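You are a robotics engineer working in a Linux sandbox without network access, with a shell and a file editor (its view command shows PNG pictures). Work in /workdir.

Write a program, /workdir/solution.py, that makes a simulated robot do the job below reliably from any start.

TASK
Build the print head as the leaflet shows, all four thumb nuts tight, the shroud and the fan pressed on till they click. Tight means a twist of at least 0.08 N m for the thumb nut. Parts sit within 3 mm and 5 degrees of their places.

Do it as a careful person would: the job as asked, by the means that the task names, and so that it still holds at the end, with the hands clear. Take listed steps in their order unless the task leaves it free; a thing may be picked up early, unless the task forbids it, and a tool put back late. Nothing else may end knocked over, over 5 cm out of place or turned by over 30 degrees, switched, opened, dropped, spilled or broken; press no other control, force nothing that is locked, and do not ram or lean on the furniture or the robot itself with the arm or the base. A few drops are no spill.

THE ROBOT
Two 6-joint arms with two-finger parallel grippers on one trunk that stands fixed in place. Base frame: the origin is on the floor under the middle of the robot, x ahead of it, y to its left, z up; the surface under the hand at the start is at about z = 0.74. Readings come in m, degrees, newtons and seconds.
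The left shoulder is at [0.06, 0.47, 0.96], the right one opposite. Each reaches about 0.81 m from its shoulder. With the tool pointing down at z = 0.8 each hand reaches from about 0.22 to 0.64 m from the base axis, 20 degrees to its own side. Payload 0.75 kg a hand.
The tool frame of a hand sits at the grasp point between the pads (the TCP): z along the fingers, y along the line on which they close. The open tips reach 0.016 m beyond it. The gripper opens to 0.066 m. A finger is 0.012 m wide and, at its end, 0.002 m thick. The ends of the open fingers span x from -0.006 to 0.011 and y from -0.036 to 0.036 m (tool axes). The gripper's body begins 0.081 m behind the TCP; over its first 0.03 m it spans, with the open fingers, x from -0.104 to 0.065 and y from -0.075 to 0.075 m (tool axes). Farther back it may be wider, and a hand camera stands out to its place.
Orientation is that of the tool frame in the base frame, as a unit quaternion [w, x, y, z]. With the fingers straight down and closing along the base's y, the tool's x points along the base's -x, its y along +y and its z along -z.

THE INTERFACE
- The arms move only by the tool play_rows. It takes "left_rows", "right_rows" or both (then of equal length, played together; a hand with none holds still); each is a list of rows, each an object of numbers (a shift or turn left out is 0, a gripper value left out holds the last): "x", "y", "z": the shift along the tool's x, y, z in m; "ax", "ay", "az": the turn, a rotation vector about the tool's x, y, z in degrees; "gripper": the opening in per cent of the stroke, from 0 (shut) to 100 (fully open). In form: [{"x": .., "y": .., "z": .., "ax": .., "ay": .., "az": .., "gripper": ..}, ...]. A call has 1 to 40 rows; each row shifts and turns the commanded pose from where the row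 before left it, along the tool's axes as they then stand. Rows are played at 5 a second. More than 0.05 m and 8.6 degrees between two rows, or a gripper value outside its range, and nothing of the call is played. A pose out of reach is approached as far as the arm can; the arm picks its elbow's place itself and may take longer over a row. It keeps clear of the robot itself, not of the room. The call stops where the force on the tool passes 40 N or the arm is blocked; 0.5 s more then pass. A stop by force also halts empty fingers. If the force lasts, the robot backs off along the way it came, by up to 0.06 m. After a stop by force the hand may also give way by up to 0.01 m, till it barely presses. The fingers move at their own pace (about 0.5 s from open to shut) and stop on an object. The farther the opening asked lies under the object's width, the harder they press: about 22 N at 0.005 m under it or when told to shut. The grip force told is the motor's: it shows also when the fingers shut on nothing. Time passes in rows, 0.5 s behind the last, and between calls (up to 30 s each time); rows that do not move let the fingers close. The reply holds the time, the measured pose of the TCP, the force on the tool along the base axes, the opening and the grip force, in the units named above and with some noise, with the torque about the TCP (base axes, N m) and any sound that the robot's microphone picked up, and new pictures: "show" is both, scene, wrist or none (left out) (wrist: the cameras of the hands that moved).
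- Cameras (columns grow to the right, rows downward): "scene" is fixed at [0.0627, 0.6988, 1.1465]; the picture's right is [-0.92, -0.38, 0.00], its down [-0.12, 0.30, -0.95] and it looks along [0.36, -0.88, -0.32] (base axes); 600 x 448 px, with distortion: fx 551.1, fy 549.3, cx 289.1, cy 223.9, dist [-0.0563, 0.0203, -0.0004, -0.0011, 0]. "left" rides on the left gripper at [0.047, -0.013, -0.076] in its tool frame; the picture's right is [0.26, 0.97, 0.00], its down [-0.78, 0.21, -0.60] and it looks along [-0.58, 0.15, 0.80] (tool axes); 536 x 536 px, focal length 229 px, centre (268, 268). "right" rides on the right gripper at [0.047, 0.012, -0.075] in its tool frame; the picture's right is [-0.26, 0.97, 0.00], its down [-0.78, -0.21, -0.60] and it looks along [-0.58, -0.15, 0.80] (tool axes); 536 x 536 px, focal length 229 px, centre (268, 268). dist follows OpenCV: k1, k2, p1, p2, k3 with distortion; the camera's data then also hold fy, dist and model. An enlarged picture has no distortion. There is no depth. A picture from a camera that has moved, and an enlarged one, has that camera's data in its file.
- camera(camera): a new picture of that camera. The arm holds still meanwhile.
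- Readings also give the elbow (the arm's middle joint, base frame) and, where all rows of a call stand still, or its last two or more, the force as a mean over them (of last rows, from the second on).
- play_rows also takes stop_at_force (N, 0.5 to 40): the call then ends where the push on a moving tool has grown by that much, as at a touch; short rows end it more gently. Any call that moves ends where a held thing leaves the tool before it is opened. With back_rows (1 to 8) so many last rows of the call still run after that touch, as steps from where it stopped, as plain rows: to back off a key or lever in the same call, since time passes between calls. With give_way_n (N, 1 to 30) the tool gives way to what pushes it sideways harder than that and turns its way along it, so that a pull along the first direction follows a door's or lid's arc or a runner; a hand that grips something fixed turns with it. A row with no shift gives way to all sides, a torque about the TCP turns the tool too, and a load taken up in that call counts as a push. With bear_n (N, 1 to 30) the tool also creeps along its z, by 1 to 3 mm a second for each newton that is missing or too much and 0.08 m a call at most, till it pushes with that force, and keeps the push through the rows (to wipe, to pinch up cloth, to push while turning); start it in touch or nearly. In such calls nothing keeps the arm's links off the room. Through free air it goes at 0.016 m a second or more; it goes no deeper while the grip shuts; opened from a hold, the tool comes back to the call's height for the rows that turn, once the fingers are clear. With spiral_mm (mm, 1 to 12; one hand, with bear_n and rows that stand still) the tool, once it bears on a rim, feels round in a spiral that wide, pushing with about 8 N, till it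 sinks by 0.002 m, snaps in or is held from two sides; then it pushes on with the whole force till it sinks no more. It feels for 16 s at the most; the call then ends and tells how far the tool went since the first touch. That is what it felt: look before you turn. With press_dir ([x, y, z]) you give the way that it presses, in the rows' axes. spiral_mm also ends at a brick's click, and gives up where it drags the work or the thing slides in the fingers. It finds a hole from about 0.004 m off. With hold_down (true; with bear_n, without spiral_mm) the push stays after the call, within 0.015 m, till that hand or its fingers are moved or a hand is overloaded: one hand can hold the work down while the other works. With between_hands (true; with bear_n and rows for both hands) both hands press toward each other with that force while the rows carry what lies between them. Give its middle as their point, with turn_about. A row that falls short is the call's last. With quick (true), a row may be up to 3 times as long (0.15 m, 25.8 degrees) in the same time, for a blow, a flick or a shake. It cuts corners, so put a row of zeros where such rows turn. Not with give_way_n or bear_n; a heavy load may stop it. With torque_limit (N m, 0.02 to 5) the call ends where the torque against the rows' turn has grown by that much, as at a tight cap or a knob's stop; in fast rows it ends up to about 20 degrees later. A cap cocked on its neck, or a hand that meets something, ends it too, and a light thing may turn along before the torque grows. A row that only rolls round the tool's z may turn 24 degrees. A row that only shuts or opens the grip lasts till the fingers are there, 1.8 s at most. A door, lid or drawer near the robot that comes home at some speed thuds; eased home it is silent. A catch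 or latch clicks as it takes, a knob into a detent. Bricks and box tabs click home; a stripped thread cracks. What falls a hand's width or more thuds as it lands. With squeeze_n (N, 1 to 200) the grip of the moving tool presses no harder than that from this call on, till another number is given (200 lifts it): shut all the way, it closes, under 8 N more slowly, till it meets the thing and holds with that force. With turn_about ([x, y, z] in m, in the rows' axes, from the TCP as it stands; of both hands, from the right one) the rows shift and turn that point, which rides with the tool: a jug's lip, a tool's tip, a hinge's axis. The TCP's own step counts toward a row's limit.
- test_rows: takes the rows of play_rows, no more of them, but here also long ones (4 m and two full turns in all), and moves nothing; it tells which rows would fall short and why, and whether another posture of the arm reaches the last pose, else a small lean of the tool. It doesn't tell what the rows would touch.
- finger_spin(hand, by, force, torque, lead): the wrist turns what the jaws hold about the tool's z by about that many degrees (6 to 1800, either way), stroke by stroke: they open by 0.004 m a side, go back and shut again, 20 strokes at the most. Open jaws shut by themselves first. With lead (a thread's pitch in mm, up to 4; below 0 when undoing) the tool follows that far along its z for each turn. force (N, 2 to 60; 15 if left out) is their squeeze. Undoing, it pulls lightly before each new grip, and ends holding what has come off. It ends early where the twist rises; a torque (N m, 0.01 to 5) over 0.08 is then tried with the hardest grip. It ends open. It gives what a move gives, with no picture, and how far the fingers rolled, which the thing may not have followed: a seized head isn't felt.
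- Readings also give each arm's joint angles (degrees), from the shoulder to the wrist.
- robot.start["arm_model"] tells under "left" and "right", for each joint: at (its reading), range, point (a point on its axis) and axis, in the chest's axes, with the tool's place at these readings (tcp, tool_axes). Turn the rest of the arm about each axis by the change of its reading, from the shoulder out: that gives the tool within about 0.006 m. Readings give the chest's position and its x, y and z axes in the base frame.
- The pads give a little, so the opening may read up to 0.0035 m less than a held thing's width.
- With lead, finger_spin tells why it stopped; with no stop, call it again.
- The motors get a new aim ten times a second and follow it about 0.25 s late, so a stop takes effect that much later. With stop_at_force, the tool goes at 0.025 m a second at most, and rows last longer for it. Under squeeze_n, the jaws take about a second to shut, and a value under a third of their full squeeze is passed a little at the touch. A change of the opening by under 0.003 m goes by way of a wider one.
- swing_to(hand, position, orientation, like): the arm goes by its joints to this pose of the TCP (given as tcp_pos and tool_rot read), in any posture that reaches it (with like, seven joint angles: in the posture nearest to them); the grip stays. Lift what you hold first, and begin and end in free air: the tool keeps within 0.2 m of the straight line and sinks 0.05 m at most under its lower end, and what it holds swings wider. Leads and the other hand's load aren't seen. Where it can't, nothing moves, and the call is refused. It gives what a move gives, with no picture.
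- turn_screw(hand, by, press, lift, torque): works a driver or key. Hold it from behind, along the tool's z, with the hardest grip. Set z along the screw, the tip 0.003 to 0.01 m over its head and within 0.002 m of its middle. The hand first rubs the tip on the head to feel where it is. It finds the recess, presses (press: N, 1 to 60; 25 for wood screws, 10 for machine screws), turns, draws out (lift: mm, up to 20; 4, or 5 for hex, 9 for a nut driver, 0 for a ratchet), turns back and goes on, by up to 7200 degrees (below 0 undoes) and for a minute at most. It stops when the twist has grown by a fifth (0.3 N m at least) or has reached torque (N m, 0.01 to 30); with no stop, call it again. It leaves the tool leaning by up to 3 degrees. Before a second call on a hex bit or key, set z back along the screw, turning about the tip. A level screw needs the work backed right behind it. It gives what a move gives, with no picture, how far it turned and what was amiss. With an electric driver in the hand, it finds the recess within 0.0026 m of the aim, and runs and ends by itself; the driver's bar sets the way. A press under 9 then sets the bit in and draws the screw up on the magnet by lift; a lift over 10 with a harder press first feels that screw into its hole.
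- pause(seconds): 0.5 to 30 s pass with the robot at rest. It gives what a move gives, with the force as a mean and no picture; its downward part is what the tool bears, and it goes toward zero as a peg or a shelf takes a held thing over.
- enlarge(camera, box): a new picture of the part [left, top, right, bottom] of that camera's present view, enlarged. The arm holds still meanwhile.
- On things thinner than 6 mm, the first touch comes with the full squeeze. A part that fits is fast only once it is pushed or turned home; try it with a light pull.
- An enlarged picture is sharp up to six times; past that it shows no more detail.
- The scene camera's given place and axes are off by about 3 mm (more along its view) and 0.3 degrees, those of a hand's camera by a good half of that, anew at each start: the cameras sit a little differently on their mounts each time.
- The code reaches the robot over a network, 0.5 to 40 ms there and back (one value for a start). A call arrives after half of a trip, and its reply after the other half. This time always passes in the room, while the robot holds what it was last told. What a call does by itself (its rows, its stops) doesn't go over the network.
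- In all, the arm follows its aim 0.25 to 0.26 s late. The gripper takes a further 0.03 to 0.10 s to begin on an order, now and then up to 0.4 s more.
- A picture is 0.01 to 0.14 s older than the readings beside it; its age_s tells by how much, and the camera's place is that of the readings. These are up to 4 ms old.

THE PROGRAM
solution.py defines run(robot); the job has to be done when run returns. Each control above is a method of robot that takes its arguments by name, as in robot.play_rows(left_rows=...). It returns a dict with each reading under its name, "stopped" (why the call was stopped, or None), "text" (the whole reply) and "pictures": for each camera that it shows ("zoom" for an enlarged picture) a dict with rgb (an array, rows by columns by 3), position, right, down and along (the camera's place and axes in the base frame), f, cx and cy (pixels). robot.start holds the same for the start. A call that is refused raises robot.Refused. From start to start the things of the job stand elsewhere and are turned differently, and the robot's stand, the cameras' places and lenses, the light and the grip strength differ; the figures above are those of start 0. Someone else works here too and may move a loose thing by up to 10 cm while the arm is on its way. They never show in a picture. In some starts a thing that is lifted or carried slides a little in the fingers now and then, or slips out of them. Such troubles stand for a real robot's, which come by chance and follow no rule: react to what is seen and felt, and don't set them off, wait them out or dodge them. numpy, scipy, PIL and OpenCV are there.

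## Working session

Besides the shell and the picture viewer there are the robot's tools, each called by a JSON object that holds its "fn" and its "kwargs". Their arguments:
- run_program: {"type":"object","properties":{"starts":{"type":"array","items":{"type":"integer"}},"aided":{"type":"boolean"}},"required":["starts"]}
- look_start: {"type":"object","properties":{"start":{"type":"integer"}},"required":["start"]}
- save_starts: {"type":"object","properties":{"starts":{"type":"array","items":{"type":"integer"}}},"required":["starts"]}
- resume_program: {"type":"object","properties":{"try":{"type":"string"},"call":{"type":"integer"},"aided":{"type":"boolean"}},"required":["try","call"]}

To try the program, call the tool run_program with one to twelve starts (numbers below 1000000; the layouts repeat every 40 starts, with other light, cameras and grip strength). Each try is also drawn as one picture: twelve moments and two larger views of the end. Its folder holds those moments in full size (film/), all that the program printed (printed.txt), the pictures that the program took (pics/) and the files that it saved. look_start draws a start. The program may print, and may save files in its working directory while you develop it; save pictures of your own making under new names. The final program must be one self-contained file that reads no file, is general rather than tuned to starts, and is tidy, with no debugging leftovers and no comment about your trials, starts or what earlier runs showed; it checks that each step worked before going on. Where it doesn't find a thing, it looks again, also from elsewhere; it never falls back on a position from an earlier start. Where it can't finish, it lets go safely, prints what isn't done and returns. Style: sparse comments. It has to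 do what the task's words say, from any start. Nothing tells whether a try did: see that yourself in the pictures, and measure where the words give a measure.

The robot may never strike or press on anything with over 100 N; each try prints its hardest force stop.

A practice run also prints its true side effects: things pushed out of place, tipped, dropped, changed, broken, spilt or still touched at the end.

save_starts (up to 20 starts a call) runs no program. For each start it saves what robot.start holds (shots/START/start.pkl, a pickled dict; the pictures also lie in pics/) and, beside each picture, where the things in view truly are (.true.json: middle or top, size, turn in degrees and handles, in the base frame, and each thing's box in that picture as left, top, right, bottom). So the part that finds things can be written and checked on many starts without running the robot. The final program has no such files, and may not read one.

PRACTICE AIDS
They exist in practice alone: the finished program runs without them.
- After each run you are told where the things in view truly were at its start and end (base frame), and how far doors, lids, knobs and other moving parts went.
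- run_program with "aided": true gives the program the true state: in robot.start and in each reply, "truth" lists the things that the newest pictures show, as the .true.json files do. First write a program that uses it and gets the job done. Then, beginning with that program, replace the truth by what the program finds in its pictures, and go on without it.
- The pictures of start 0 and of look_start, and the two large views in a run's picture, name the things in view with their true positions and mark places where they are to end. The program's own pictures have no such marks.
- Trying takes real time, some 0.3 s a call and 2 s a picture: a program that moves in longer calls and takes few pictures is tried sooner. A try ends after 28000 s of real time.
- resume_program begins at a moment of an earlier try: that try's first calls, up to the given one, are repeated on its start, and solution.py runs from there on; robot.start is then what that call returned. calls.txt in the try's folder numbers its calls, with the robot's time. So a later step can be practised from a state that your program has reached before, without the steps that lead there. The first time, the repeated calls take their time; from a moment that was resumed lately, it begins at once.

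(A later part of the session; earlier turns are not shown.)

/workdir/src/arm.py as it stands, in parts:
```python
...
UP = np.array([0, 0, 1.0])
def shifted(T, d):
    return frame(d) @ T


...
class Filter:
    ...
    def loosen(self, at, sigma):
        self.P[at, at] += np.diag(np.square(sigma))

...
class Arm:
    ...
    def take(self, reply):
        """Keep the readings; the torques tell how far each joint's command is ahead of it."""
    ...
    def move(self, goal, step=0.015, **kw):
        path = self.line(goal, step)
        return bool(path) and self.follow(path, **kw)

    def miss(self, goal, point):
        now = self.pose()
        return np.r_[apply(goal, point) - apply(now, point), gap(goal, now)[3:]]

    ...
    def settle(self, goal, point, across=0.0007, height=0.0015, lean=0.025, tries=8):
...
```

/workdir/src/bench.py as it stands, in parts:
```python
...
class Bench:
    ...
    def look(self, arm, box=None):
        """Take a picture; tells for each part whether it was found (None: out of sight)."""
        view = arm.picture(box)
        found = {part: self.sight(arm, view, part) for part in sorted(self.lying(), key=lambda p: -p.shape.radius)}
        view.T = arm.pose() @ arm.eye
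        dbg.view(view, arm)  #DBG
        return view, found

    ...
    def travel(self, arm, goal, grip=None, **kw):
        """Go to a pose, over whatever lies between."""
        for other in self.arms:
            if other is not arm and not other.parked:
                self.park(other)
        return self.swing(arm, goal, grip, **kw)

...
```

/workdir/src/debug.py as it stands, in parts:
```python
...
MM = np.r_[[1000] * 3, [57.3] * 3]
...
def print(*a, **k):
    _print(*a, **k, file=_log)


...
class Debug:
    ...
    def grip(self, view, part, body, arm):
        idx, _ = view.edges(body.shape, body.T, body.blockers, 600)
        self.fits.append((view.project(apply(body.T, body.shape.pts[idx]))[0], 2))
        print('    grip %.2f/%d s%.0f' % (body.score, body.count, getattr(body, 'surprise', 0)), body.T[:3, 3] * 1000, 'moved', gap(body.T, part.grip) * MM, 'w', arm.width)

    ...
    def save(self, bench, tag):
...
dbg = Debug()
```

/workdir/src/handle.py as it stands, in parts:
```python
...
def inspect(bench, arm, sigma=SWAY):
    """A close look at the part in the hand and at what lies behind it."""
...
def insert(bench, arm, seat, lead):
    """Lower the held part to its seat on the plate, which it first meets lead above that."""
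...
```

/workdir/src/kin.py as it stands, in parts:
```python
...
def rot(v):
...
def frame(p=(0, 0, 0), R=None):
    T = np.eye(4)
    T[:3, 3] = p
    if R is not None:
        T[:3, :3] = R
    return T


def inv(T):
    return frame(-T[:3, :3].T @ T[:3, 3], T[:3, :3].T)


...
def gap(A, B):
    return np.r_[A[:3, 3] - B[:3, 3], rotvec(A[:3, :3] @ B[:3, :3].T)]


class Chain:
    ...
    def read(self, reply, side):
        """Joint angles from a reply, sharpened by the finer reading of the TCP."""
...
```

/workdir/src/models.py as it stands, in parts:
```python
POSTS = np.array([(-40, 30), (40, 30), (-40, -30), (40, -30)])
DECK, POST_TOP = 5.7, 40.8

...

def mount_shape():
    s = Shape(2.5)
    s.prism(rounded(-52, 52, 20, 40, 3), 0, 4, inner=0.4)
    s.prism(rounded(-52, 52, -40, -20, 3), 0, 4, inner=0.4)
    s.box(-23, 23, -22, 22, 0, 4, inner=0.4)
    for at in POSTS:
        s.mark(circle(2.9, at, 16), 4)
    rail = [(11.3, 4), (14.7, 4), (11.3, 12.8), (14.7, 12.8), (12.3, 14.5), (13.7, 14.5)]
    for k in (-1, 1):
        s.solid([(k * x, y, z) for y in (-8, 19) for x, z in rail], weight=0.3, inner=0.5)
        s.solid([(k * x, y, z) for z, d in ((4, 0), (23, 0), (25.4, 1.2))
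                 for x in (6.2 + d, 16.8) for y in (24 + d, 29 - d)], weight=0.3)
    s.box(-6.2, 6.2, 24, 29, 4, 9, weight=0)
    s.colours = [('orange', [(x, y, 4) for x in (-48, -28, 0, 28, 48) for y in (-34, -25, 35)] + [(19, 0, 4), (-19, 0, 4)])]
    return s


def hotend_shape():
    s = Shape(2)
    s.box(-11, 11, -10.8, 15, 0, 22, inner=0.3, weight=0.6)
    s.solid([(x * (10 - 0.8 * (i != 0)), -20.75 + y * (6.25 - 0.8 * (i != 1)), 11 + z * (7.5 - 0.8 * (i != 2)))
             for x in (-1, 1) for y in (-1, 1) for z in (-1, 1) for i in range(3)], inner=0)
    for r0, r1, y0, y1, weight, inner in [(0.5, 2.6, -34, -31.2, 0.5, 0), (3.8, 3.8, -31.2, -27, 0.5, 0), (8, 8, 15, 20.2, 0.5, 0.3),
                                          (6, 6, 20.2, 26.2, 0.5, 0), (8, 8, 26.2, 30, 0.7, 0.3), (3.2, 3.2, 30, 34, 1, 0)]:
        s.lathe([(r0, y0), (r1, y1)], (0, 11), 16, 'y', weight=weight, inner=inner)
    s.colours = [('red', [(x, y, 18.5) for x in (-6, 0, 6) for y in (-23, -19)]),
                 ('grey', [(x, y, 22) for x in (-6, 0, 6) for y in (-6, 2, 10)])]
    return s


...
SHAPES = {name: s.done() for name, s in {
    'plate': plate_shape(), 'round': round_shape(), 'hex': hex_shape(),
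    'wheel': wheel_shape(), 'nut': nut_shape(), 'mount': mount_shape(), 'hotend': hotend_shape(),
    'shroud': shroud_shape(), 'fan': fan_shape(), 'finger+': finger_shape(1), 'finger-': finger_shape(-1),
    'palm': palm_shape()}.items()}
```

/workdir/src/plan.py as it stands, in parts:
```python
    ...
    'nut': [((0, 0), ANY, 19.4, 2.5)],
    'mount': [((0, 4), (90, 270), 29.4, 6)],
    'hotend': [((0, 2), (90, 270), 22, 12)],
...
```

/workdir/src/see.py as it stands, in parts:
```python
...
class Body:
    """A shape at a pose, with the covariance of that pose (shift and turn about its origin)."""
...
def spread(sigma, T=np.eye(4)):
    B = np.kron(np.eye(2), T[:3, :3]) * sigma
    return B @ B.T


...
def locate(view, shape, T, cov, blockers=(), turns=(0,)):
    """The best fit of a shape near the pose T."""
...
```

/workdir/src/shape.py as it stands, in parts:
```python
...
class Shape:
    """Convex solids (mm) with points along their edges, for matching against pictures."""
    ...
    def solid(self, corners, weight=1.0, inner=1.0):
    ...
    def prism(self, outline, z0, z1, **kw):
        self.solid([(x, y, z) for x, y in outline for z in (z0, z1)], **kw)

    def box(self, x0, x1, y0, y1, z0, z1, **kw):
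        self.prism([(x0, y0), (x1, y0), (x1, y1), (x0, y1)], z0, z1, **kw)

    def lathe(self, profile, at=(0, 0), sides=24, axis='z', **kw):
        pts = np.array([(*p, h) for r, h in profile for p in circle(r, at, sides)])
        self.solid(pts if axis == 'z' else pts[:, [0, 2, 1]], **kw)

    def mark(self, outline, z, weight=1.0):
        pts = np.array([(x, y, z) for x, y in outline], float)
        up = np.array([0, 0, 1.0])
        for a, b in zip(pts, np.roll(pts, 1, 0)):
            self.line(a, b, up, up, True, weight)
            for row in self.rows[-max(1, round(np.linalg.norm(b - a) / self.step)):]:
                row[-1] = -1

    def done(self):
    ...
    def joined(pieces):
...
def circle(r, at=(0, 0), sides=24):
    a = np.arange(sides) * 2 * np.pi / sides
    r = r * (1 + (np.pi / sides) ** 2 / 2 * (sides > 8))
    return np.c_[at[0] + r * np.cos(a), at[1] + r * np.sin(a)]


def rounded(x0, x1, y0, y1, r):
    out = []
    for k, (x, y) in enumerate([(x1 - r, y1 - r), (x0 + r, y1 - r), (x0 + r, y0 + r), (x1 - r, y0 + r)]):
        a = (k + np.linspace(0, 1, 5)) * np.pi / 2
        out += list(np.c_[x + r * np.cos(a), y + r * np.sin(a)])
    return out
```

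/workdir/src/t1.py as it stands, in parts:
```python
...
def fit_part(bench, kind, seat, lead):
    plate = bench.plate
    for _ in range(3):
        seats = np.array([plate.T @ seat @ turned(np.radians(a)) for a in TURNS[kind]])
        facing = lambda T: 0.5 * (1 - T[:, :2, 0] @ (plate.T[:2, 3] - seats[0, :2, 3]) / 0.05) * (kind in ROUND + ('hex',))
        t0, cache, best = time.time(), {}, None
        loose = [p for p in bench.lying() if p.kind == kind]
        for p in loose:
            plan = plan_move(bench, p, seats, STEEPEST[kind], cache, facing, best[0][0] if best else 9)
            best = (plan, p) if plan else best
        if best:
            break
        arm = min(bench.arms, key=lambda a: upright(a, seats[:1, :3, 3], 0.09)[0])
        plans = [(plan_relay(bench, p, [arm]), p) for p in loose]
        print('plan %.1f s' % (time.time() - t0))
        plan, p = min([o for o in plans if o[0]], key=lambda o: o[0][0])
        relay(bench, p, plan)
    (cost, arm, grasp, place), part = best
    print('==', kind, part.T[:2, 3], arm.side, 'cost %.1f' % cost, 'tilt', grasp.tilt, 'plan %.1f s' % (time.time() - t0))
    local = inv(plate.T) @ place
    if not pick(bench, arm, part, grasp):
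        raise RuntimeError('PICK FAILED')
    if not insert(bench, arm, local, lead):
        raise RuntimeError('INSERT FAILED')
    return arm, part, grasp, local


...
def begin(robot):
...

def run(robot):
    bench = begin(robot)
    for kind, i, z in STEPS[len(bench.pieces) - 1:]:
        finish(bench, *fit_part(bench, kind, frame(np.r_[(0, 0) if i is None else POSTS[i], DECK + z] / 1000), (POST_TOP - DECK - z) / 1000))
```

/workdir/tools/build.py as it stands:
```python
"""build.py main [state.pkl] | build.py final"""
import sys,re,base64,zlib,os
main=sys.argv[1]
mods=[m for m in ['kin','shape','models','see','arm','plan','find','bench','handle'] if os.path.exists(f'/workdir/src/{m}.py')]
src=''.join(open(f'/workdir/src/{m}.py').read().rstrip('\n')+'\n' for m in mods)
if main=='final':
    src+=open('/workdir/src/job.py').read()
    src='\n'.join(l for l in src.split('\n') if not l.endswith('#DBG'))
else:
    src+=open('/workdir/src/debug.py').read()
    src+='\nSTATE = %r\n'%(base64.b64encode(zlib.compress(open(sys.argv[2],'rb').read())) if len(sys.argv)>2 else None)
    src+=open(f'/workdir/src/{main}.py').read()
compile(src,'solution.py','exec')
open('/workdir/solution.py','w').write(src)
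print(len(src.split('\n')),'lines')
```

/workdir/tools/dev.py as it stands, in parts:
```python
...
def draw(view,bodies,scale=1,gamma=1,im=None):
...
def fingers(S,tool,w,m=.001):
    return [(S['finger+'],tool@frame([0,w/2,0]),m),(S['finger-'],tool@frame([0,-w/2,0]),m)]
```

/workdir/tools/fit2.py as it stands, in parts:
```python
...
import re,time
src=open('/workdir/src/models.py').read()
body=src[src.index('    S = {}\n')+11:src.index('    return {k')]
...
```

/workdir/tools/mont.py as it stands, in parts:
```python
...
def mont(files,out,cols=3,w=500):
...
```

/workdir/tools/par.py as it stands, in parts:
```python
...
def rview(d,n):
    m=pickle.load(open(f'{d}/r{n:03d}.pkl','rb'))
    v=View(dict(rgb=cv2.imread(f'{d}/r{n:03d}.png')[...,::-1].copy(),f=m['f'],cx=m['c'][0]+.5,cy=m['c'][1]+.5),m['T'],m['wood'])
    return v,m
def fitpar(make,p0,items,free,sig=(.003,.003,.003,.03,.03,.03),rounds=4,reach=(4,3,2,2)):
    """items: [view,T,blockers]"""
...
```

View /workdir/view/ov.png

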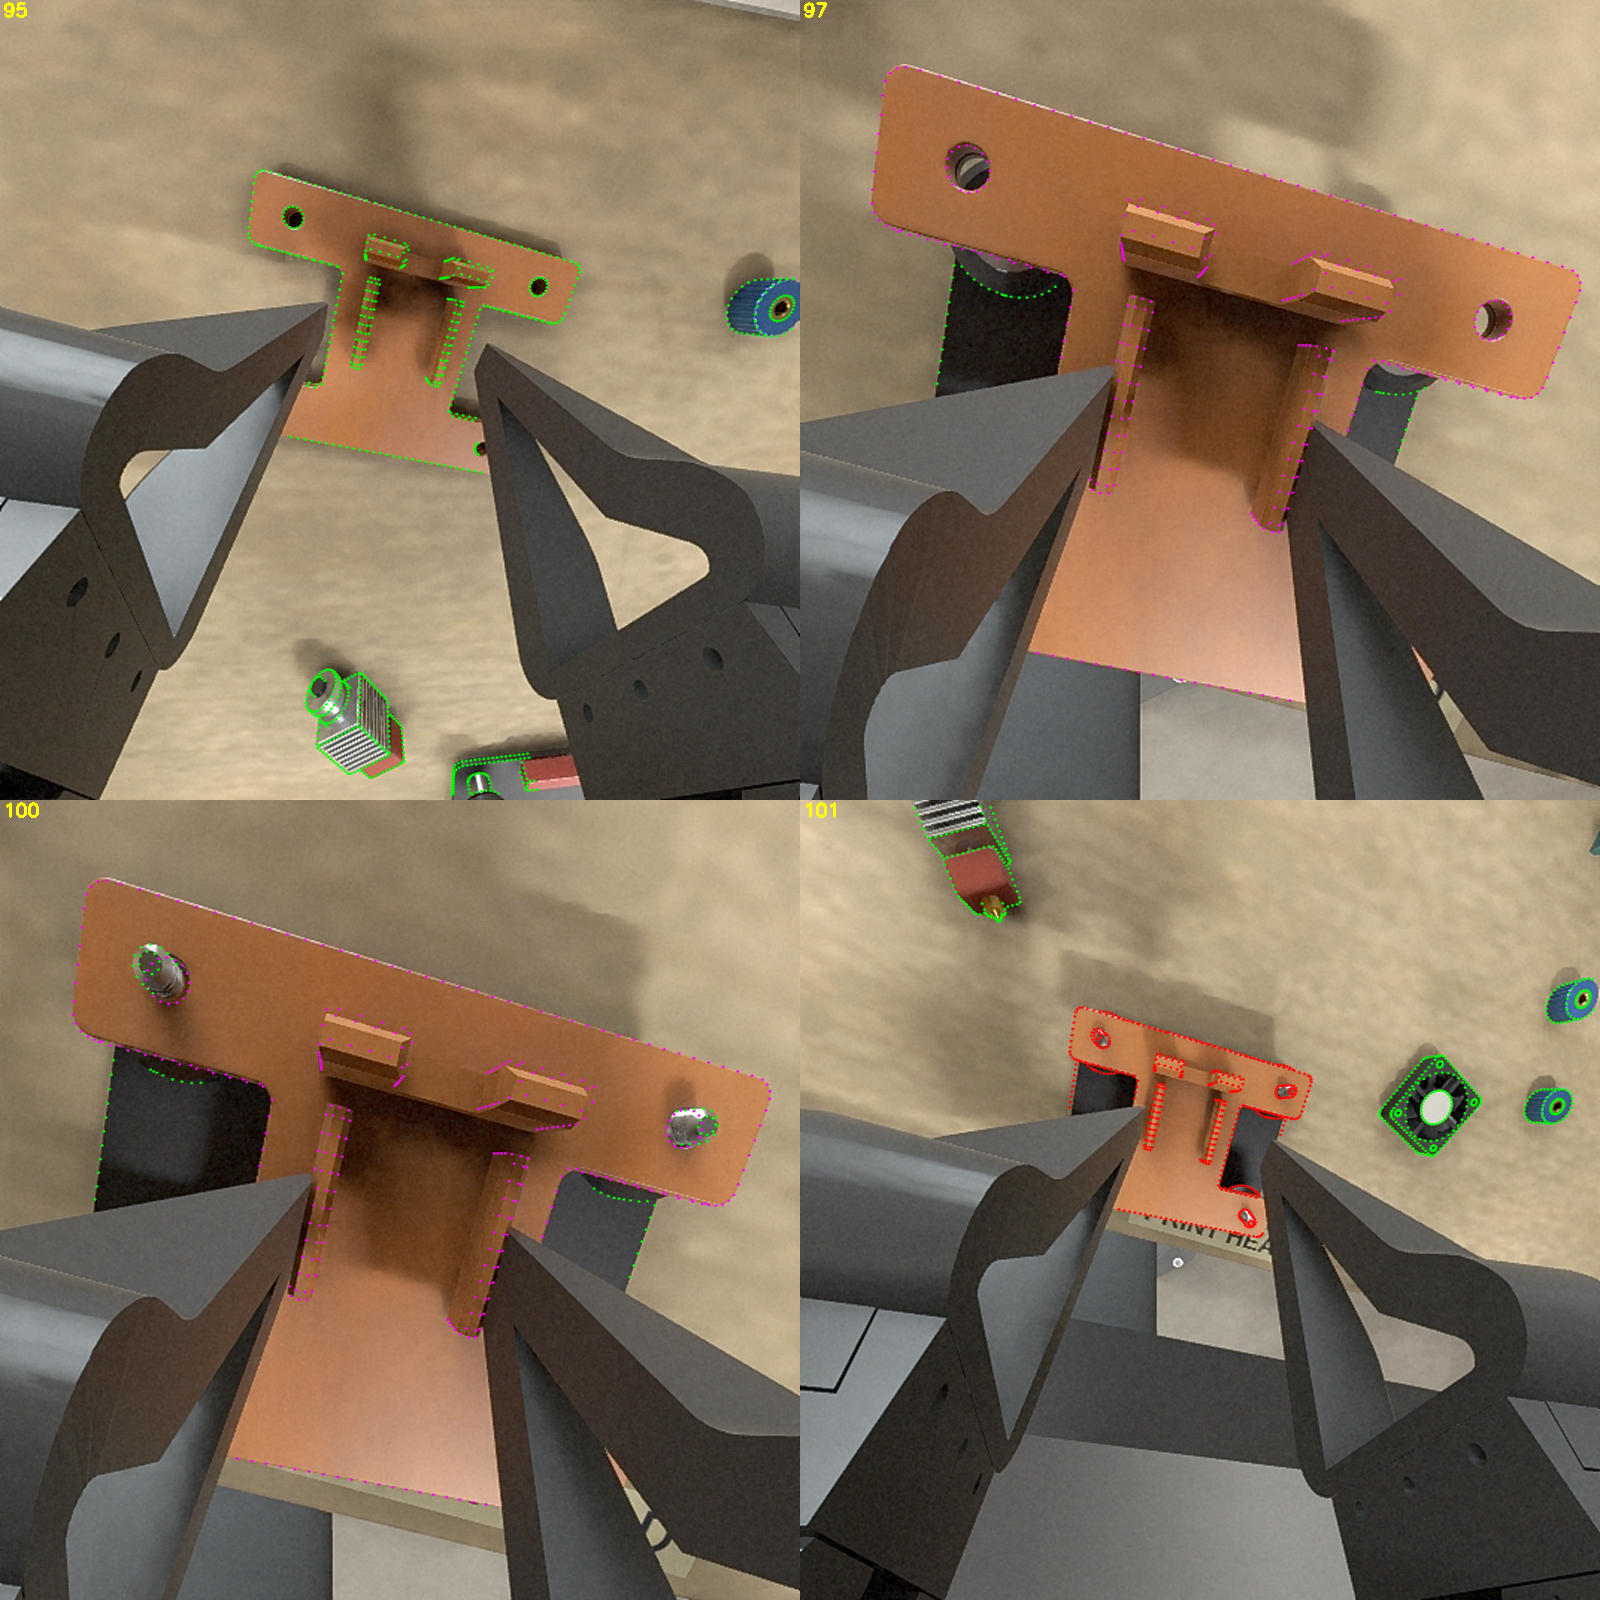

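```bash
cd /workdir && cat > tools/par_mount.py <<'E'
import sys; sys.path.insert(0,'/workdir/tools')
from par import *
import inspect
def make(z0=4,top=25.5,fy0=24,fy1=29,fx0=6.2,fx1=16.8,rt=18.5,rx0=11.3,rx1=14.7,ry0=-8,ry1=19,wx=23,by=20,hr=2.9,ch=2.4,d=1.2):
    s=Shape(2.5)
    s.prism(rounded(-52,52,by,40,3),z0,8,inner=.4); s.prism(rounded(-52,52,-40,-by,3),z0,8,inner=.4); s.box(-wx,wx,-22,22,z0,8,inner=.4)
    for at in POSTS: s.mark(circle(hr,at,16),8)
    rail=[(rx0,8),(rx1,8),(rx0,rt-1.7),(rx1,rt-1.7),(rx0+1,rt),(rx1-1,rt)]
    for k in (-1,1):
        s.solid([(k*x,y,z) for y in (ry0,ry1) for x,z in rail],weight=.6,inner=.5)
        s.solid([(k*x,y,z) for z,dd in ((8,0),(top-ch,0),(top,d)) for x in (fx0+dd,fx1) for y in (fy0+dd,fy1-dd)],weight=.6)
    return s
d='/workdir/runs/015_start0'; items=[]
for n in (2,19,20,54,55,94,95,97,100):
    v,m=rview(d,n); H=v.T@inv(m['eye']); bl=fingers(SHAPES,H,m['width'],.0006)
    T=H@m['held'][1]@frame([0,0,-.004]) if m['held'] and m['held'][0]=='mount' else frame([.551,.09,.74],rot([0,0,np.radians(-101)]))
    b=locate(v,make().done(),T,spread([.003]*3+[.02]*3),bl); print(n,round(b.score,2),gap(b.T,T)*1000); items.append([v,b.T,bl])
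p0={k:x.default for k,x in inspect.signature(make).parameters.items()}
p=fitpar(make,p0,items,['z0','top','fy0','fy1','fx0','fx1','rt','rx0','rx1','ry0','ry1','wx','by','hr'],rounds=5)
s=make(**p).done()
mont([draw(v,[Body(s,T,np.eye(6),bl)],3,.8)[a:a+800,b:b+1000] for (v,T,bl),a,b in [(items[7],300,300),(items[6],300,350)]],'view/a.png',2,900)
E
python3 tools/par_mount.py
```

```text
2 0.85 [ 0.29 -0.43 -1.77 -1.8   8.35  6.78]
19 0.79 [ 1.22  0.39 -3.01 -5.64  4.57  4.99]
20 0.77 [ 1.03  0.07 -2.82 -8.33  4.09  0.59]
54 0.79 [ 1.03  1.23 -2.87  1.29  4.54 15.05]
55 0.76 [ 0.21  2.24 -2.47  3.58  8.18 14.02]
94 0.8 [-0.18 -0.39 -1.83 -3.55  2.14  6.81]
95 0.8 [-0.43 -0.64 -2.27 -4.83  1.89  5.28]
97 0.72 [-0.03 -0.02 -0.03  0.81 -3.27  0.7 ]
100 0.7 [-0.02 -0.02 -0.01  1.6  -2.53  0.35]
score 0.775 {'z0': 3.75, 'top': 25.61, 'fy0': 23.8, 'fy1': 28.89, 'fx0': 6.27, 'fx1': 16.98, 'rt': 18.3, 'rx0': 11.28, 'rx1': 14.81, 'ry0': -7.95, 'ry1': 19.12, 'wx': 23.06, 'by': 20.05, 'hr': 2.84} sd [0.11 0.21 0.11 0.07 0.08 0.13 0.17 0.05 0.06 0.1  0.11 0.05 0.04 0.03]
score 0.798 {'z0': 3.66, 'top': 25.68, 'fy0': 23.65, 'fy1': 28.86, 'fx0': 6.29, 'fx1': 17.03, 'rt': 18.19, 'rx0': 11.29, 'rx1': 14.85, 'ry0': -7.95, 'ry1': 19.18, 'wx': 23.07, 'by': 20.08, 'hr': 2.81} sd [0.11 0.2  0.08 0.07 0.07 0.08 0.17 0.05 0.05 0.09 0.09 0.04 0.04 0.03]
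score 0.806 {'z0': 3.63, 'top': 25.71, 'fy0': 23.59, 'fy1': 28.84, 'fx0': 6.3, 'fx1': 17.05, 'rt': 18.11, 'rx0': 11.29, 'rx1': 14.88, 'ry0': -7.97, 'ry1': 19.19, 'wx': 23.08, 'by': 20.1, 'hr': 2.79} sd [0.11 0.19 0.07 0.07 0.06 0.07 0.17 0.05 0.05 0.09 0.08 0.04 0.04 0.03]
score 0.808 {'z0': 3.62, 'top': 25.72, 'fy0': 23.56, 'fy1': 28.83, 'fx0': 6.31, 'fx1': 17.05, 'rt': 18.05, 'rx0': 11.3, 'rx1': 14.89, 'ry0': -7.99, 'ry1': 19.19, 'wx': 23.08, 'by': 20.1, 'hr': 2.78} sd [0.11 0.19 0.07 0.07 0.06 0.07 0.17 0.05 0.05 0.09 0.08 0.04 0.04 0.03]
score 0.807 {'z0': 3.62, 'top': 25.73, 'fy0': 23.56, 'fy1': 28.83, 'fx0': 6.31, 'fx1': 17.06, 'rt': 18.01, 'rx0': 11.3, 'rx1': 14.9, 'ry0': -7.99, 'ry1': 19.2, 'wx': 23.08, 'by': 20.11, 'hr': 2.77} sd [0.11 0.19 0.07 0.07 0.06 0.07 0.16 0.05 0.05 0.09 0.08 0.04 0.04 0.03]
```

View /workdir/view/a.png

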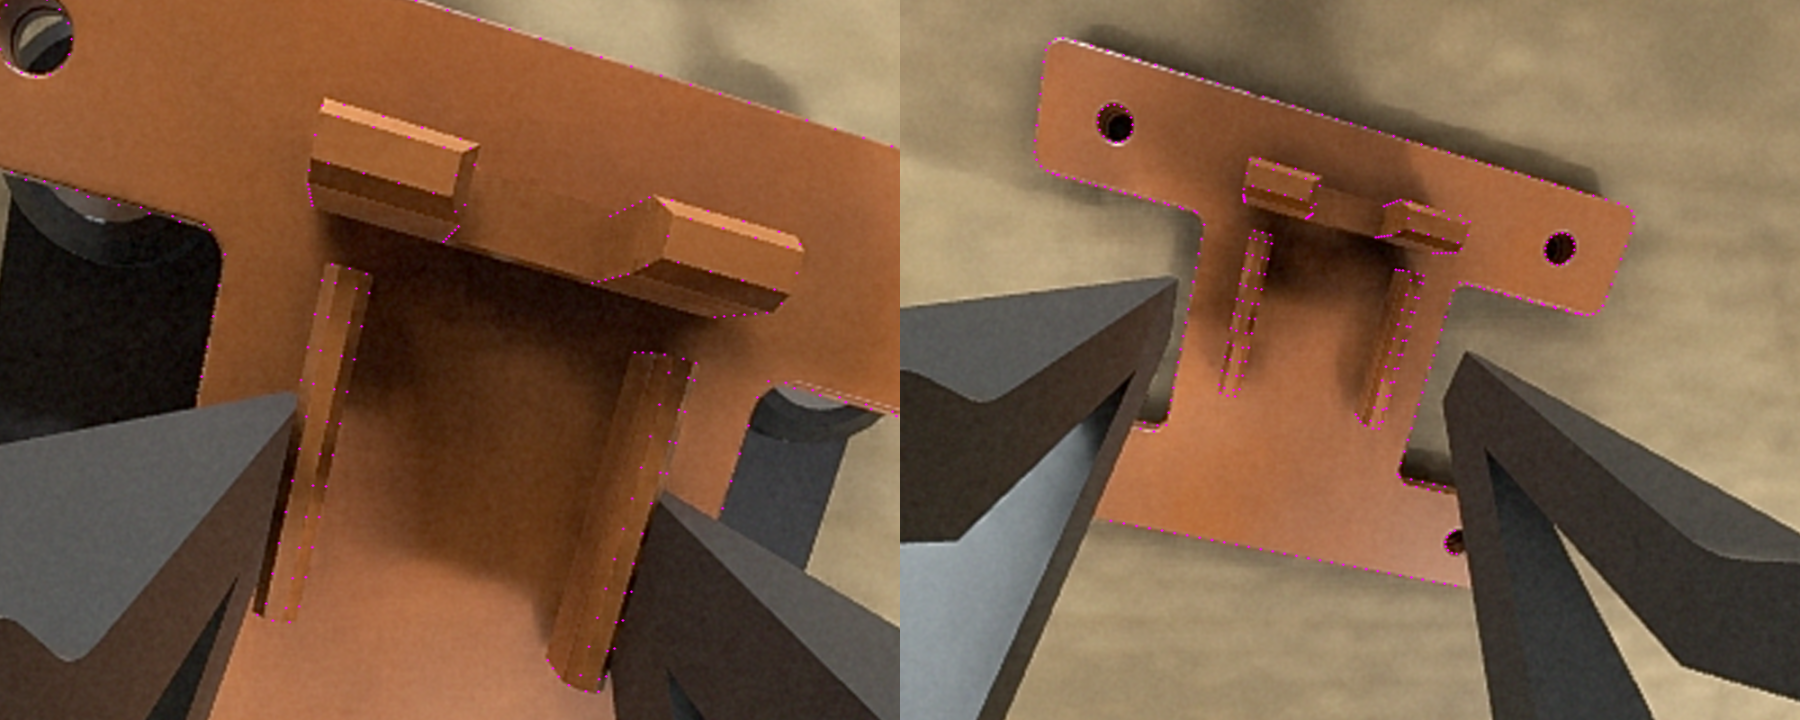

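```bash
cd /workdir && python3 - <<'E'
p='src/models.py'; s=open(p).read()
s=s.replace("DECK, POST_TOP = 5.7, 40.8","DECK, POST_TOP = 6, 41")
a=s.index('def mount_shape'); b=s.index('def hotend_shape')
s=s[:a]+'''def mount_shape():
    s = Shape(2.5)
    s.prism(rounded(-52, 52, 20, 40, 3), 4, 8, inner=0.4)
    s.prism(rounded(-52, 52, -40, -20, 3), 4, 8, inner=0.4)
    s.box(-23, 23, -22, 22, 4, 8, inner=0.4)
    for at in POSTS:
        s.lathe([(5, 0), (5, 4)], at, 8, weight=0)
        s.mark(circle(2.8, at, 16), 8)
    rail = [(11.3, 8), (14.9, 8), (11.3, 16.3), (14.9, 16.3), (12.3, 18), (13.9, 18)]
    for k in (-1, 1):
        s.solid([(k * x, y, z) for y in (-8, 19.2) for x, z in rail], weight=0.3, inner=0.5)
        s.solid([(k * x, y, z) for z, d in ((8, 0), (23.3, 0), (25.7, 1.2))
                 for x in (6.3 + d, 17) for y in (23.6 + d, 28.8 - d)], weight=0.4)
    s.box(-6.3, 6.3, 23.6, 28.8, 8, 13, weight=0)
    s.colours = [('orange', [(x, y, 8) for x in (-48, -28, 0, 28, 48) for y in (-34, -25, 35)] + [(19, 0, 8), (-19, 0, 8)])]
    return s


'''+s[b:]
open(p,'w').write(s)
p='src/plan.py'; s=open(p).read()
s=s.replace("29.4, 6)","29.8, 10)")
open(p,'w').write(s)
s=open('src/t1.py').read()
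s=s[:s.index('def run(robot)')]
s=s.replace("    if not insert(bench, arm, local, lead):","    if lead and not insert(bench, arm, local, lead):")
open('src/t4.py','w').write(s+'''def tr(bench):
    for t in dbg.robot.truth:
        if t['name'] in ('thumb nut', 'carriage plate') and t['centre'][2] > 0.755:
            print('     T', t)


def run(robot):
    bench = begin(robot)
    plate = bench.plate
    bench.pieces = [(s, shifted(T, UP * 0.0003 * (i > 0))) for i, (s, T) in enumerate(bench.pieces)]
    plate.shape = Shape.joined(bench.pieces)
    bench.filt.loosen(plate.at, [0.003, 0.003, 0.03])
    bench.look(bench.arms[0])
    arm, part, grasp, seat = fit_part(bench, 'nut', frame(np.r_[POSTS[1], DECK + 27] / 1000), 0)
    lead = 0.008

    def goal(height=0.0):
        return shifted(plate.T @ seat, UP * height) @ inv(part.grip)

    bench.travel(arm, goal(lead + 0.014))
    bench.look(arm)
    inspect(bench, arm)
    arm.settle(goal(lead + 0.0035), part.grip[:3, 3], across=0.0012, height=0.002)
    bench.look(arm)
    arm.settle(goal(lead + 0.003), part.grip[:3, 3], across=0.0006, height=0.0022)
    arm.move(goal(lead - 0.005), 0.003)
    print('    in', arm.miss(goal(), part.grip[:3, 3]) * MM, 'press %.1f' % arm.press, arm.force)
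    bench.look(arm)
    inspect(bench, arm)
    tr(bench)
    dbg.save(bench, 'on')
    for i in range(7):
        r = arm.take(arm.robot.finger_spin(hand=arm.side, by=720, lead=0.8, torque=0.12))
        print([l for l in r['text'].split('\\n') if not l.startswith(('left', 'right', 'chest'))], r['stopped'], [k for k in r if not k.startswith(('left', 'right'))])
        print('    at', arm.miss(goal(), part.grip[:3, 3]) * MM, 'press %.1f' % arm.press, arm.force, arm.width, np.degrees(arm.q[5]))
        bench.filt.loosen(plate.at, [0.002, 0.002, 0.05])
        bench.look(arm)
        tr(bench)
''')
E
python3 tools/build.py t4 runs/015_start0/state_317_mount.pkl
```

```text
1470 lines
```

{"fn": "resume_program", "kwargs": {"try": "015_start0", "call": 317, "aided": true}}

```text
start 0: the program ran to its end; ended at 758 s after 38 calls; force stops 0; side effects: none; picture: runs/016_start0/film.png
truly, at the start (base frame, m): carriage plate middle [0.445, -0.043, 0.76], turned -86.0 degrees; round spacer middle [0.537, -0.117, 0.744], turned 172.0 degrees; carriage wheel middle [0.318, -0.034, 0.745], turned -101.0 degrees; round spacer middle [0.305, 0.084, 0.744], turned -10.0 degrees; carriage wheel middle [0.33, 0.032, 0.745], turned 40.0 degrees; hex spacer middle [0.445, 0.201, 0.744], turned -169.0 degrees; carriage wheel middle [0.573, -0.312, 0.745], turned 93.0 degrees; hex spacer middle [0.364, -0.03, 0.744], turned -70.0 degrees; carriage wheel middle [0.499, -0.299, 0.745], turned 24.0 degrees; hot end mount middle [0.551, 0.09, 0.753], turned -101.0 degrees; hot end middle [0.369, 0.099, 0.751], turned -56.0 degrees; thumb nut middle [0.571, -0.043, 0.745], turned 142.0 degrees; thumb nut middle [0.605, -0.195, 0.745], turned 30.0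 degrees; thumb nut middle [0.362, -0.221, 0.745], turned 172.0 degrees; thumb nut middle [0.414, -0.201, 0.745], turned -3.0 degrees; fan shroud middle [0.499, -0.192, 0.755], turned 91.0 degrees
truly, at the end (base frame, m): carriage plate middle [0.275, -0.006, 0.76], turned -89.0 degrees; carriage wheel middle [0.306, -0.045, 0.76], turned 120.0 degrees; round spacer middle [0.305, 0.035, 0.75], turned 69.0 degrees; carriage wheel middle [0.305, 0.035, 0.76], turned 133.0 degrees; carriage wheel middle [0.245, -0.046, 0.76], turned -103.0 degrees; hex spacer middle [0.244, 0.034, 0.75], turned -18.0 degrees; carriage wheel middle [0.244, 0.034, 0.76], turned 102.0 degrees; hot end mount middle [0.275, -0.006, 0.778], turned -89.0 degrees; hot end middle [0.369, 0.099, 0.751], turned -56.0 degrees; thumb nut middle [0.571, -0.043, 0.745], turned 142.0 degrees; thumb nut middle [0.605, -0.195, 0.745], turned 30.0 degrees; thumb nut middle [0.305, -0.046, 0.781], turned 91.0 degrees; thumb nut middle [0.414, -0.201, 0.745], turned -3.0 degrees; fan shroud middle [0.499, -0.192, 0.755], turned 91.0 degrees; hot end fan middle [0.338, -0.149, 0.745], turned 70.0 degrees; guide post middle [0.455, 0.379, 0.776], turned -90.0 degrees
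```

```bash
cd /workdir; cat runs/016*/log.txt | grep -v settle | cut -c1-420
```

```text
   pic 501 (call 1, 0 s) plate 0.76/400 s2 [0.3, -3.8, 0.3]; hotend 0.73/110 s0 [-0.0, 0.0, -0.1]; fan 0.89/219 s0 [0.1, -0.1, -0.3]; nut 0.88/70 s1 [0.5, -1.4, -1.4]; nut 0.89/64 s0 [0.5, -0.9, -0.9] +0/0
== nut [ 0.36 -0.22] right cost 2.2 tilt 0 plan 0.2 s
   pic 502 (call 4, 428 s) shroud 0.73/238 s1 [0.7, 0.1, -0.1]; fan 0.96/92 s0 [-0.2, 0.2, 0.3]; nut 0.70/70 s2 [1.0, -0.2, -0.5]; nut 0.80/44 s0 [0.4, -0.2, -0.1]; nut 0.93/68 s0 [0.4, 0.2, -0.6] +1/1
   pic 503 (call 6, 429 s) shroud 0.77/192 s1 [0.3, 0.4, -0.0]; fan 0.95/45 s0 [-0.0, 0.1, 0.1]; nut 0.67/70 s1 [1.3, 0.4, -0.6]; nut 0.89/17 s0 [0.2, 0.0, -0.1]; nut 0.94/69 s0 [0.4, 0.1, -0.4] +1/1
    TRUE nut [0.362, -0.22, 0.746] yaw 172.0 tilt 0 [0.741, 0.751] mine [ 362.5 -221.5  740. ]
    closed 0.0184 [ 1.62 -0.02 -0.78 -0.04 -0.29 -0.3 ]
   pic 504 (call 15, 442 s) plate 0.75/400 s0 [0.0, -0.2, -0.0]; shroud 0.68/91 s1 [0.1, -0.2, -0.8]; fan 0.85/51 s0 [-0.0, 0.1, -0.1]; nut 0.89/69 s0 [1.2, -1.7, -1.5] +0/0
    grip 0.83/60 s2 [-0.56 -0.4  19.95] moved [-0.75 -0.37  0.69 -0.03 -0.14  0.29] w 0.0184
   pic 505 (call 16, 442 s) plate 0.74/59 s2 [0.1, -0.2, 0.2] +0/0
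   pic 506 (call 19, 445 s) plate 0.73/400 s1 [0.0, 0.2, 0.0]; shroud 0.72/114 s0 [0.4, -0.1, -0.4]; fan 0.85/45 s0 [0.0, 0.1, 0.1]; nut 0.89/69 s0 [1.1, -1.5, -1.3] +0/0
    in [ 0.01  1.33 -3.75  0.44 -0.15 -0.06] press 8.4 [-0.83 -1.08 11.44]
   pic 507 (call 23, 450 s) plate 0.75/383 s6 [-0.7, 0.0, 0.1]; shroud 0.79/118 s1 [0.7, 0.0, -0.3]; fan 0.85/44 s1 [0.1, 0.4, 0.3]; nut 0.87/69 s1 [0.9, -0.9, -0.7] +0/0
    grip 0.82/61 s0 [-0.79 -0.41 19.91] moved [-0.23 -0.01 -0.05 -0.14  0.01  0.03] w 0.0187
   pic 508 (call 24, 450 s) plate 0.63/53 s3 [-0.2, -0.1, 0.1] +0/0
     T {'name': 'carriage plate', 'centre': [0.281, -0.016, 0.76], 'size': [0.108, 0.088, 0.04], 'yaw': -86.0, 'tilt': 0, 'foot_top_z': [0.74, 0.78]}
     T {'name': 'thumb nut', 'centre': [0.314, -0.054, 0.784], 'size': [0.02, 0.02, 0.01], 'yaw': 95.0, 'tilt': 0, 'foot_top_z': [0.779, 0.789]}
['clock: 516.1', 'fingers rolled: 142.0', 'strokes: 4'] None ['stopped', 'text', 'clock', 'chest position', 'chest axes', 'fingers rolled', 'strokes', 'truth', 'pictures']
    at [-2.16  0.29  2.96  0.36 -1.16 49.96] press -0.8 [-0.92 -1.11  2.2 ] 0.0656 146.96020833370534
   pic 509 (call 26, 516 s) plate 0.68/400 s2 [1.1, 0.9, -0.2]; fan 0.89/220 s1 [0.2, -0.5, 0.2] +0/0
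     T {'name': 'carriage plate', 'centre': [0.282, -0.015, 0.76], 'size': [0.108, 0.088, 0.04], 'yaw': -84.0, 'tilt': 0, 'foot_top_z': [0.74, 0.78]}
     T {'name': 'thumb nut', 'centre': [0.316, -0.051, 0.783], 'size': [0.02, 0.02, 0.01], 'yaw': -39.0, 'tilt': 0, 'foot_top_z': [0.778, 0.788]}
['clock: 584.8', 'fingers rolled: 336.0', 'strokes: 7'] None ['stopped', 'text', 'clock', 'chest position', 'chest axes', 'fingers rolled', 'strokes', 'truth', 'pictures']
    at [-4.04  1.78 -2.56  0.2  -1.29 48.96] press -2.8 [-1.35 -1.97  0.1 ] 0.0503 143.19551330674042
   pic 510 (call 28, 585 s) plate 0.70/400 s2 [2.5, 0.1, -0.2]; fan 0.89/220 s0 [-0.0, -0.3, 0.1] +0/0
     T {'name': 'carriage plate', 'centre': [0.285, -0.015, 0.76], 'size': [0.108, 0.088, 0.04], 'yaw': -82.0, 'tilt': 0, 'foot_top_z': [0.74, 0.78]}
     T {'name': 'thumb nut', 'centre': [0.32, -0.05, 0.783], 'size': [0.02, 0.02, 0.01], 'yaw': -14.0, 'tilt': 0, 'foot_top_z': [0.778, 0.788]}
['clock: 649.3', 'fingers rolled: 430.0', 'strokes: 7'] None ['stopped', 'text', 'clock', 'chest position', 'chest axes', 'fingers rolled', 'strokes', 'truth', 'pictures']
    at [ 0.88  4.05 -2.46  0.69 -1.41 58.22] press -3.4 [-3.54 -5.82 -0.71] 0.0496 150.99834846384041
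   pic 511 (call 30, 649 s) plate 0.67/400 s4 [2.0, -0.5, -0.1]; fan 0.88/177 s0 [0.1, -0.1, -0.0] +0/0
     T {'name': 'carriage plate', 'centre': [0.287, -0.016, 0.76], 'size': [0.108, 0.088, 0.04], 'yaw': -86.0, 'tilt': 0, 'foot_top_z': [0.74, 0.78]}
     T {'name': 'thumb nut', 'centre': [0.319, -0.054, 0.782], 'size': [0.02, 0.02, 0.01], 'yaw': -82.0, 'tilt': 0, 'foot_top_z': [0.777, 0.787]}
['clock: 737.3', 'fingers rolled: 182.0', 'strokes: 4'] None ['stopped', 'text', 'clock', 'chest position', 'chest axes', 'fingers rolled', 'strokes', 'truth', 'pictures']
    at [-3.6  -0.06  4.24  2.13 -2.16 68.86] press -3.1 [-1.32 -1.85 -0.12] 0.0656 164.71794183075497
   pic 512 (call 32, 737 s) !plate 0.11/400 s1 [-0.2, 0.7, 0.5]; fan 0.91/164 s0 [0.1, -0.0, 0.0] +0/0
     T {'name': 'carriage plate', 'centre': [0.298, -0.012, 0.76], 'size': [0.108, 0.088, 0.04], 'yaw': -99.0, 'tilt': 0, 'foot_top_z': [0.74, 0.78]}
     T {'name': 'thumb nut', 'centre': [0.322, -0.057, 0.781], 'size': [0.02, 0.02, 0.01], 'yaw': 62.0, 'tilt': 0, 'foot_top_z': [0.776, 0.786]}
['clock: 753.7', 'fingers rolled: 0.0', 'strokes: 0', 'stopped: the grip shut on nothing'] the grip shut on nothing ['stopped', 'text', 'clock', 'chest position', 'chest axes', 'fingers rolled', 'strokes', 'truth', 'pictures']
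    at [ -7.    -0.8    2.78  -0.33  -2.66 -22.83] press -1.5 [-2.62 -4.5   1.32] 0.0 72.6022407600785
   pic 513 (call 34, 754 s) !plate 0.11/400 s0 [-0.1, -0.5, 0.4] +0/0
     T {'name': 'carriage plate', 'centre': [0.275, -0.006, 0.76], 'size': [0.108, 0.088, 0.04], 'yaw': -89.0, 'tilt': 0, 'foot_top_z': [0.74, 0.78]}
     T {'name': 'thumb nut', 'centre': [0.305, -0.046, 0.781], 'size': [0.02, 0.02, 0.01], 'yaw': 91.0, 'tilt': 0, 'foot_top_z': [0.776, 0.786]}
['clock: 755.8', 'fingers rolled: 0.0', 'strokes: 0', 'stopped: the jaws are shut, and hold nothing'] the jaws are shut, and hold nothing ['stopped', 'text', 'clock', 'chest position', 'chest axes', 'fingers rolled', 'strokes', 'truth', 'pictures']
    at [ -7.23  -0.76   2.83  -0.33  -2.65 -22.82] press -1.5 [-2.3  -3.73  1.38] 0.0 72.5979042187057
   pic 514 (call 36, 756 s) !plate 0.11/400 s0 [-0.0, 0.6, 0.1] +0/0
     T {'name': 'carriage plate', 'centre': [0.275, -0.006, 0.76], 'size': [0.108, 0.088, 0.04], 'yaw': -89.0, 'tilt': 0, 'foot_top_z': [0.74, 0.78]}
     T {'name': 'thumb nut', 'centre': [0.305, -0.046, 0.781], 'size': [0.02, 0.02, 0.01], 'yaw': 91.0, 'tilt': 0, 'foot_top_z': [0.776, 0.786]}
['clock: 758.0', 'fingers rolled: 0.0', 'strokes: 0', 'stopped: the jaws are shut, and hold nothing'] the jaws are shut, and hold nothing ['stopped', 'text', 'clock', 'chest position', 'chest axes', 'fingers rolled', 'strokes', 'truth', 'pictures']
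    at [ -7.22  -0.92   2.9   -0.35  -2.64 -22.82] press -1.8 [-2.04 -3.46  1.1 ] 0.0 72.60051677944215
   pic 515 (call 38, 758 s) !plate 0.11/400 s0 [0.0, -0.4, 0.5] +0/0
     T {'name': 'carriage plate', 'centre': [0.275, -0.006, 0.76], 'size': [0.108, 0.088, 0.04], 'yaw': -89.0, 'tilt': 0, 'foot_top_z': [0.74, 0.78]}
     T {'name': 'thumb nut', 'centre': [0.305, -0.046, 0.781], 'size': [0.02, 0.02, 0.01], 'yaw': 91.0, 'tilt': 0, 'foot_top_z': [0.776, 0.786]}
```

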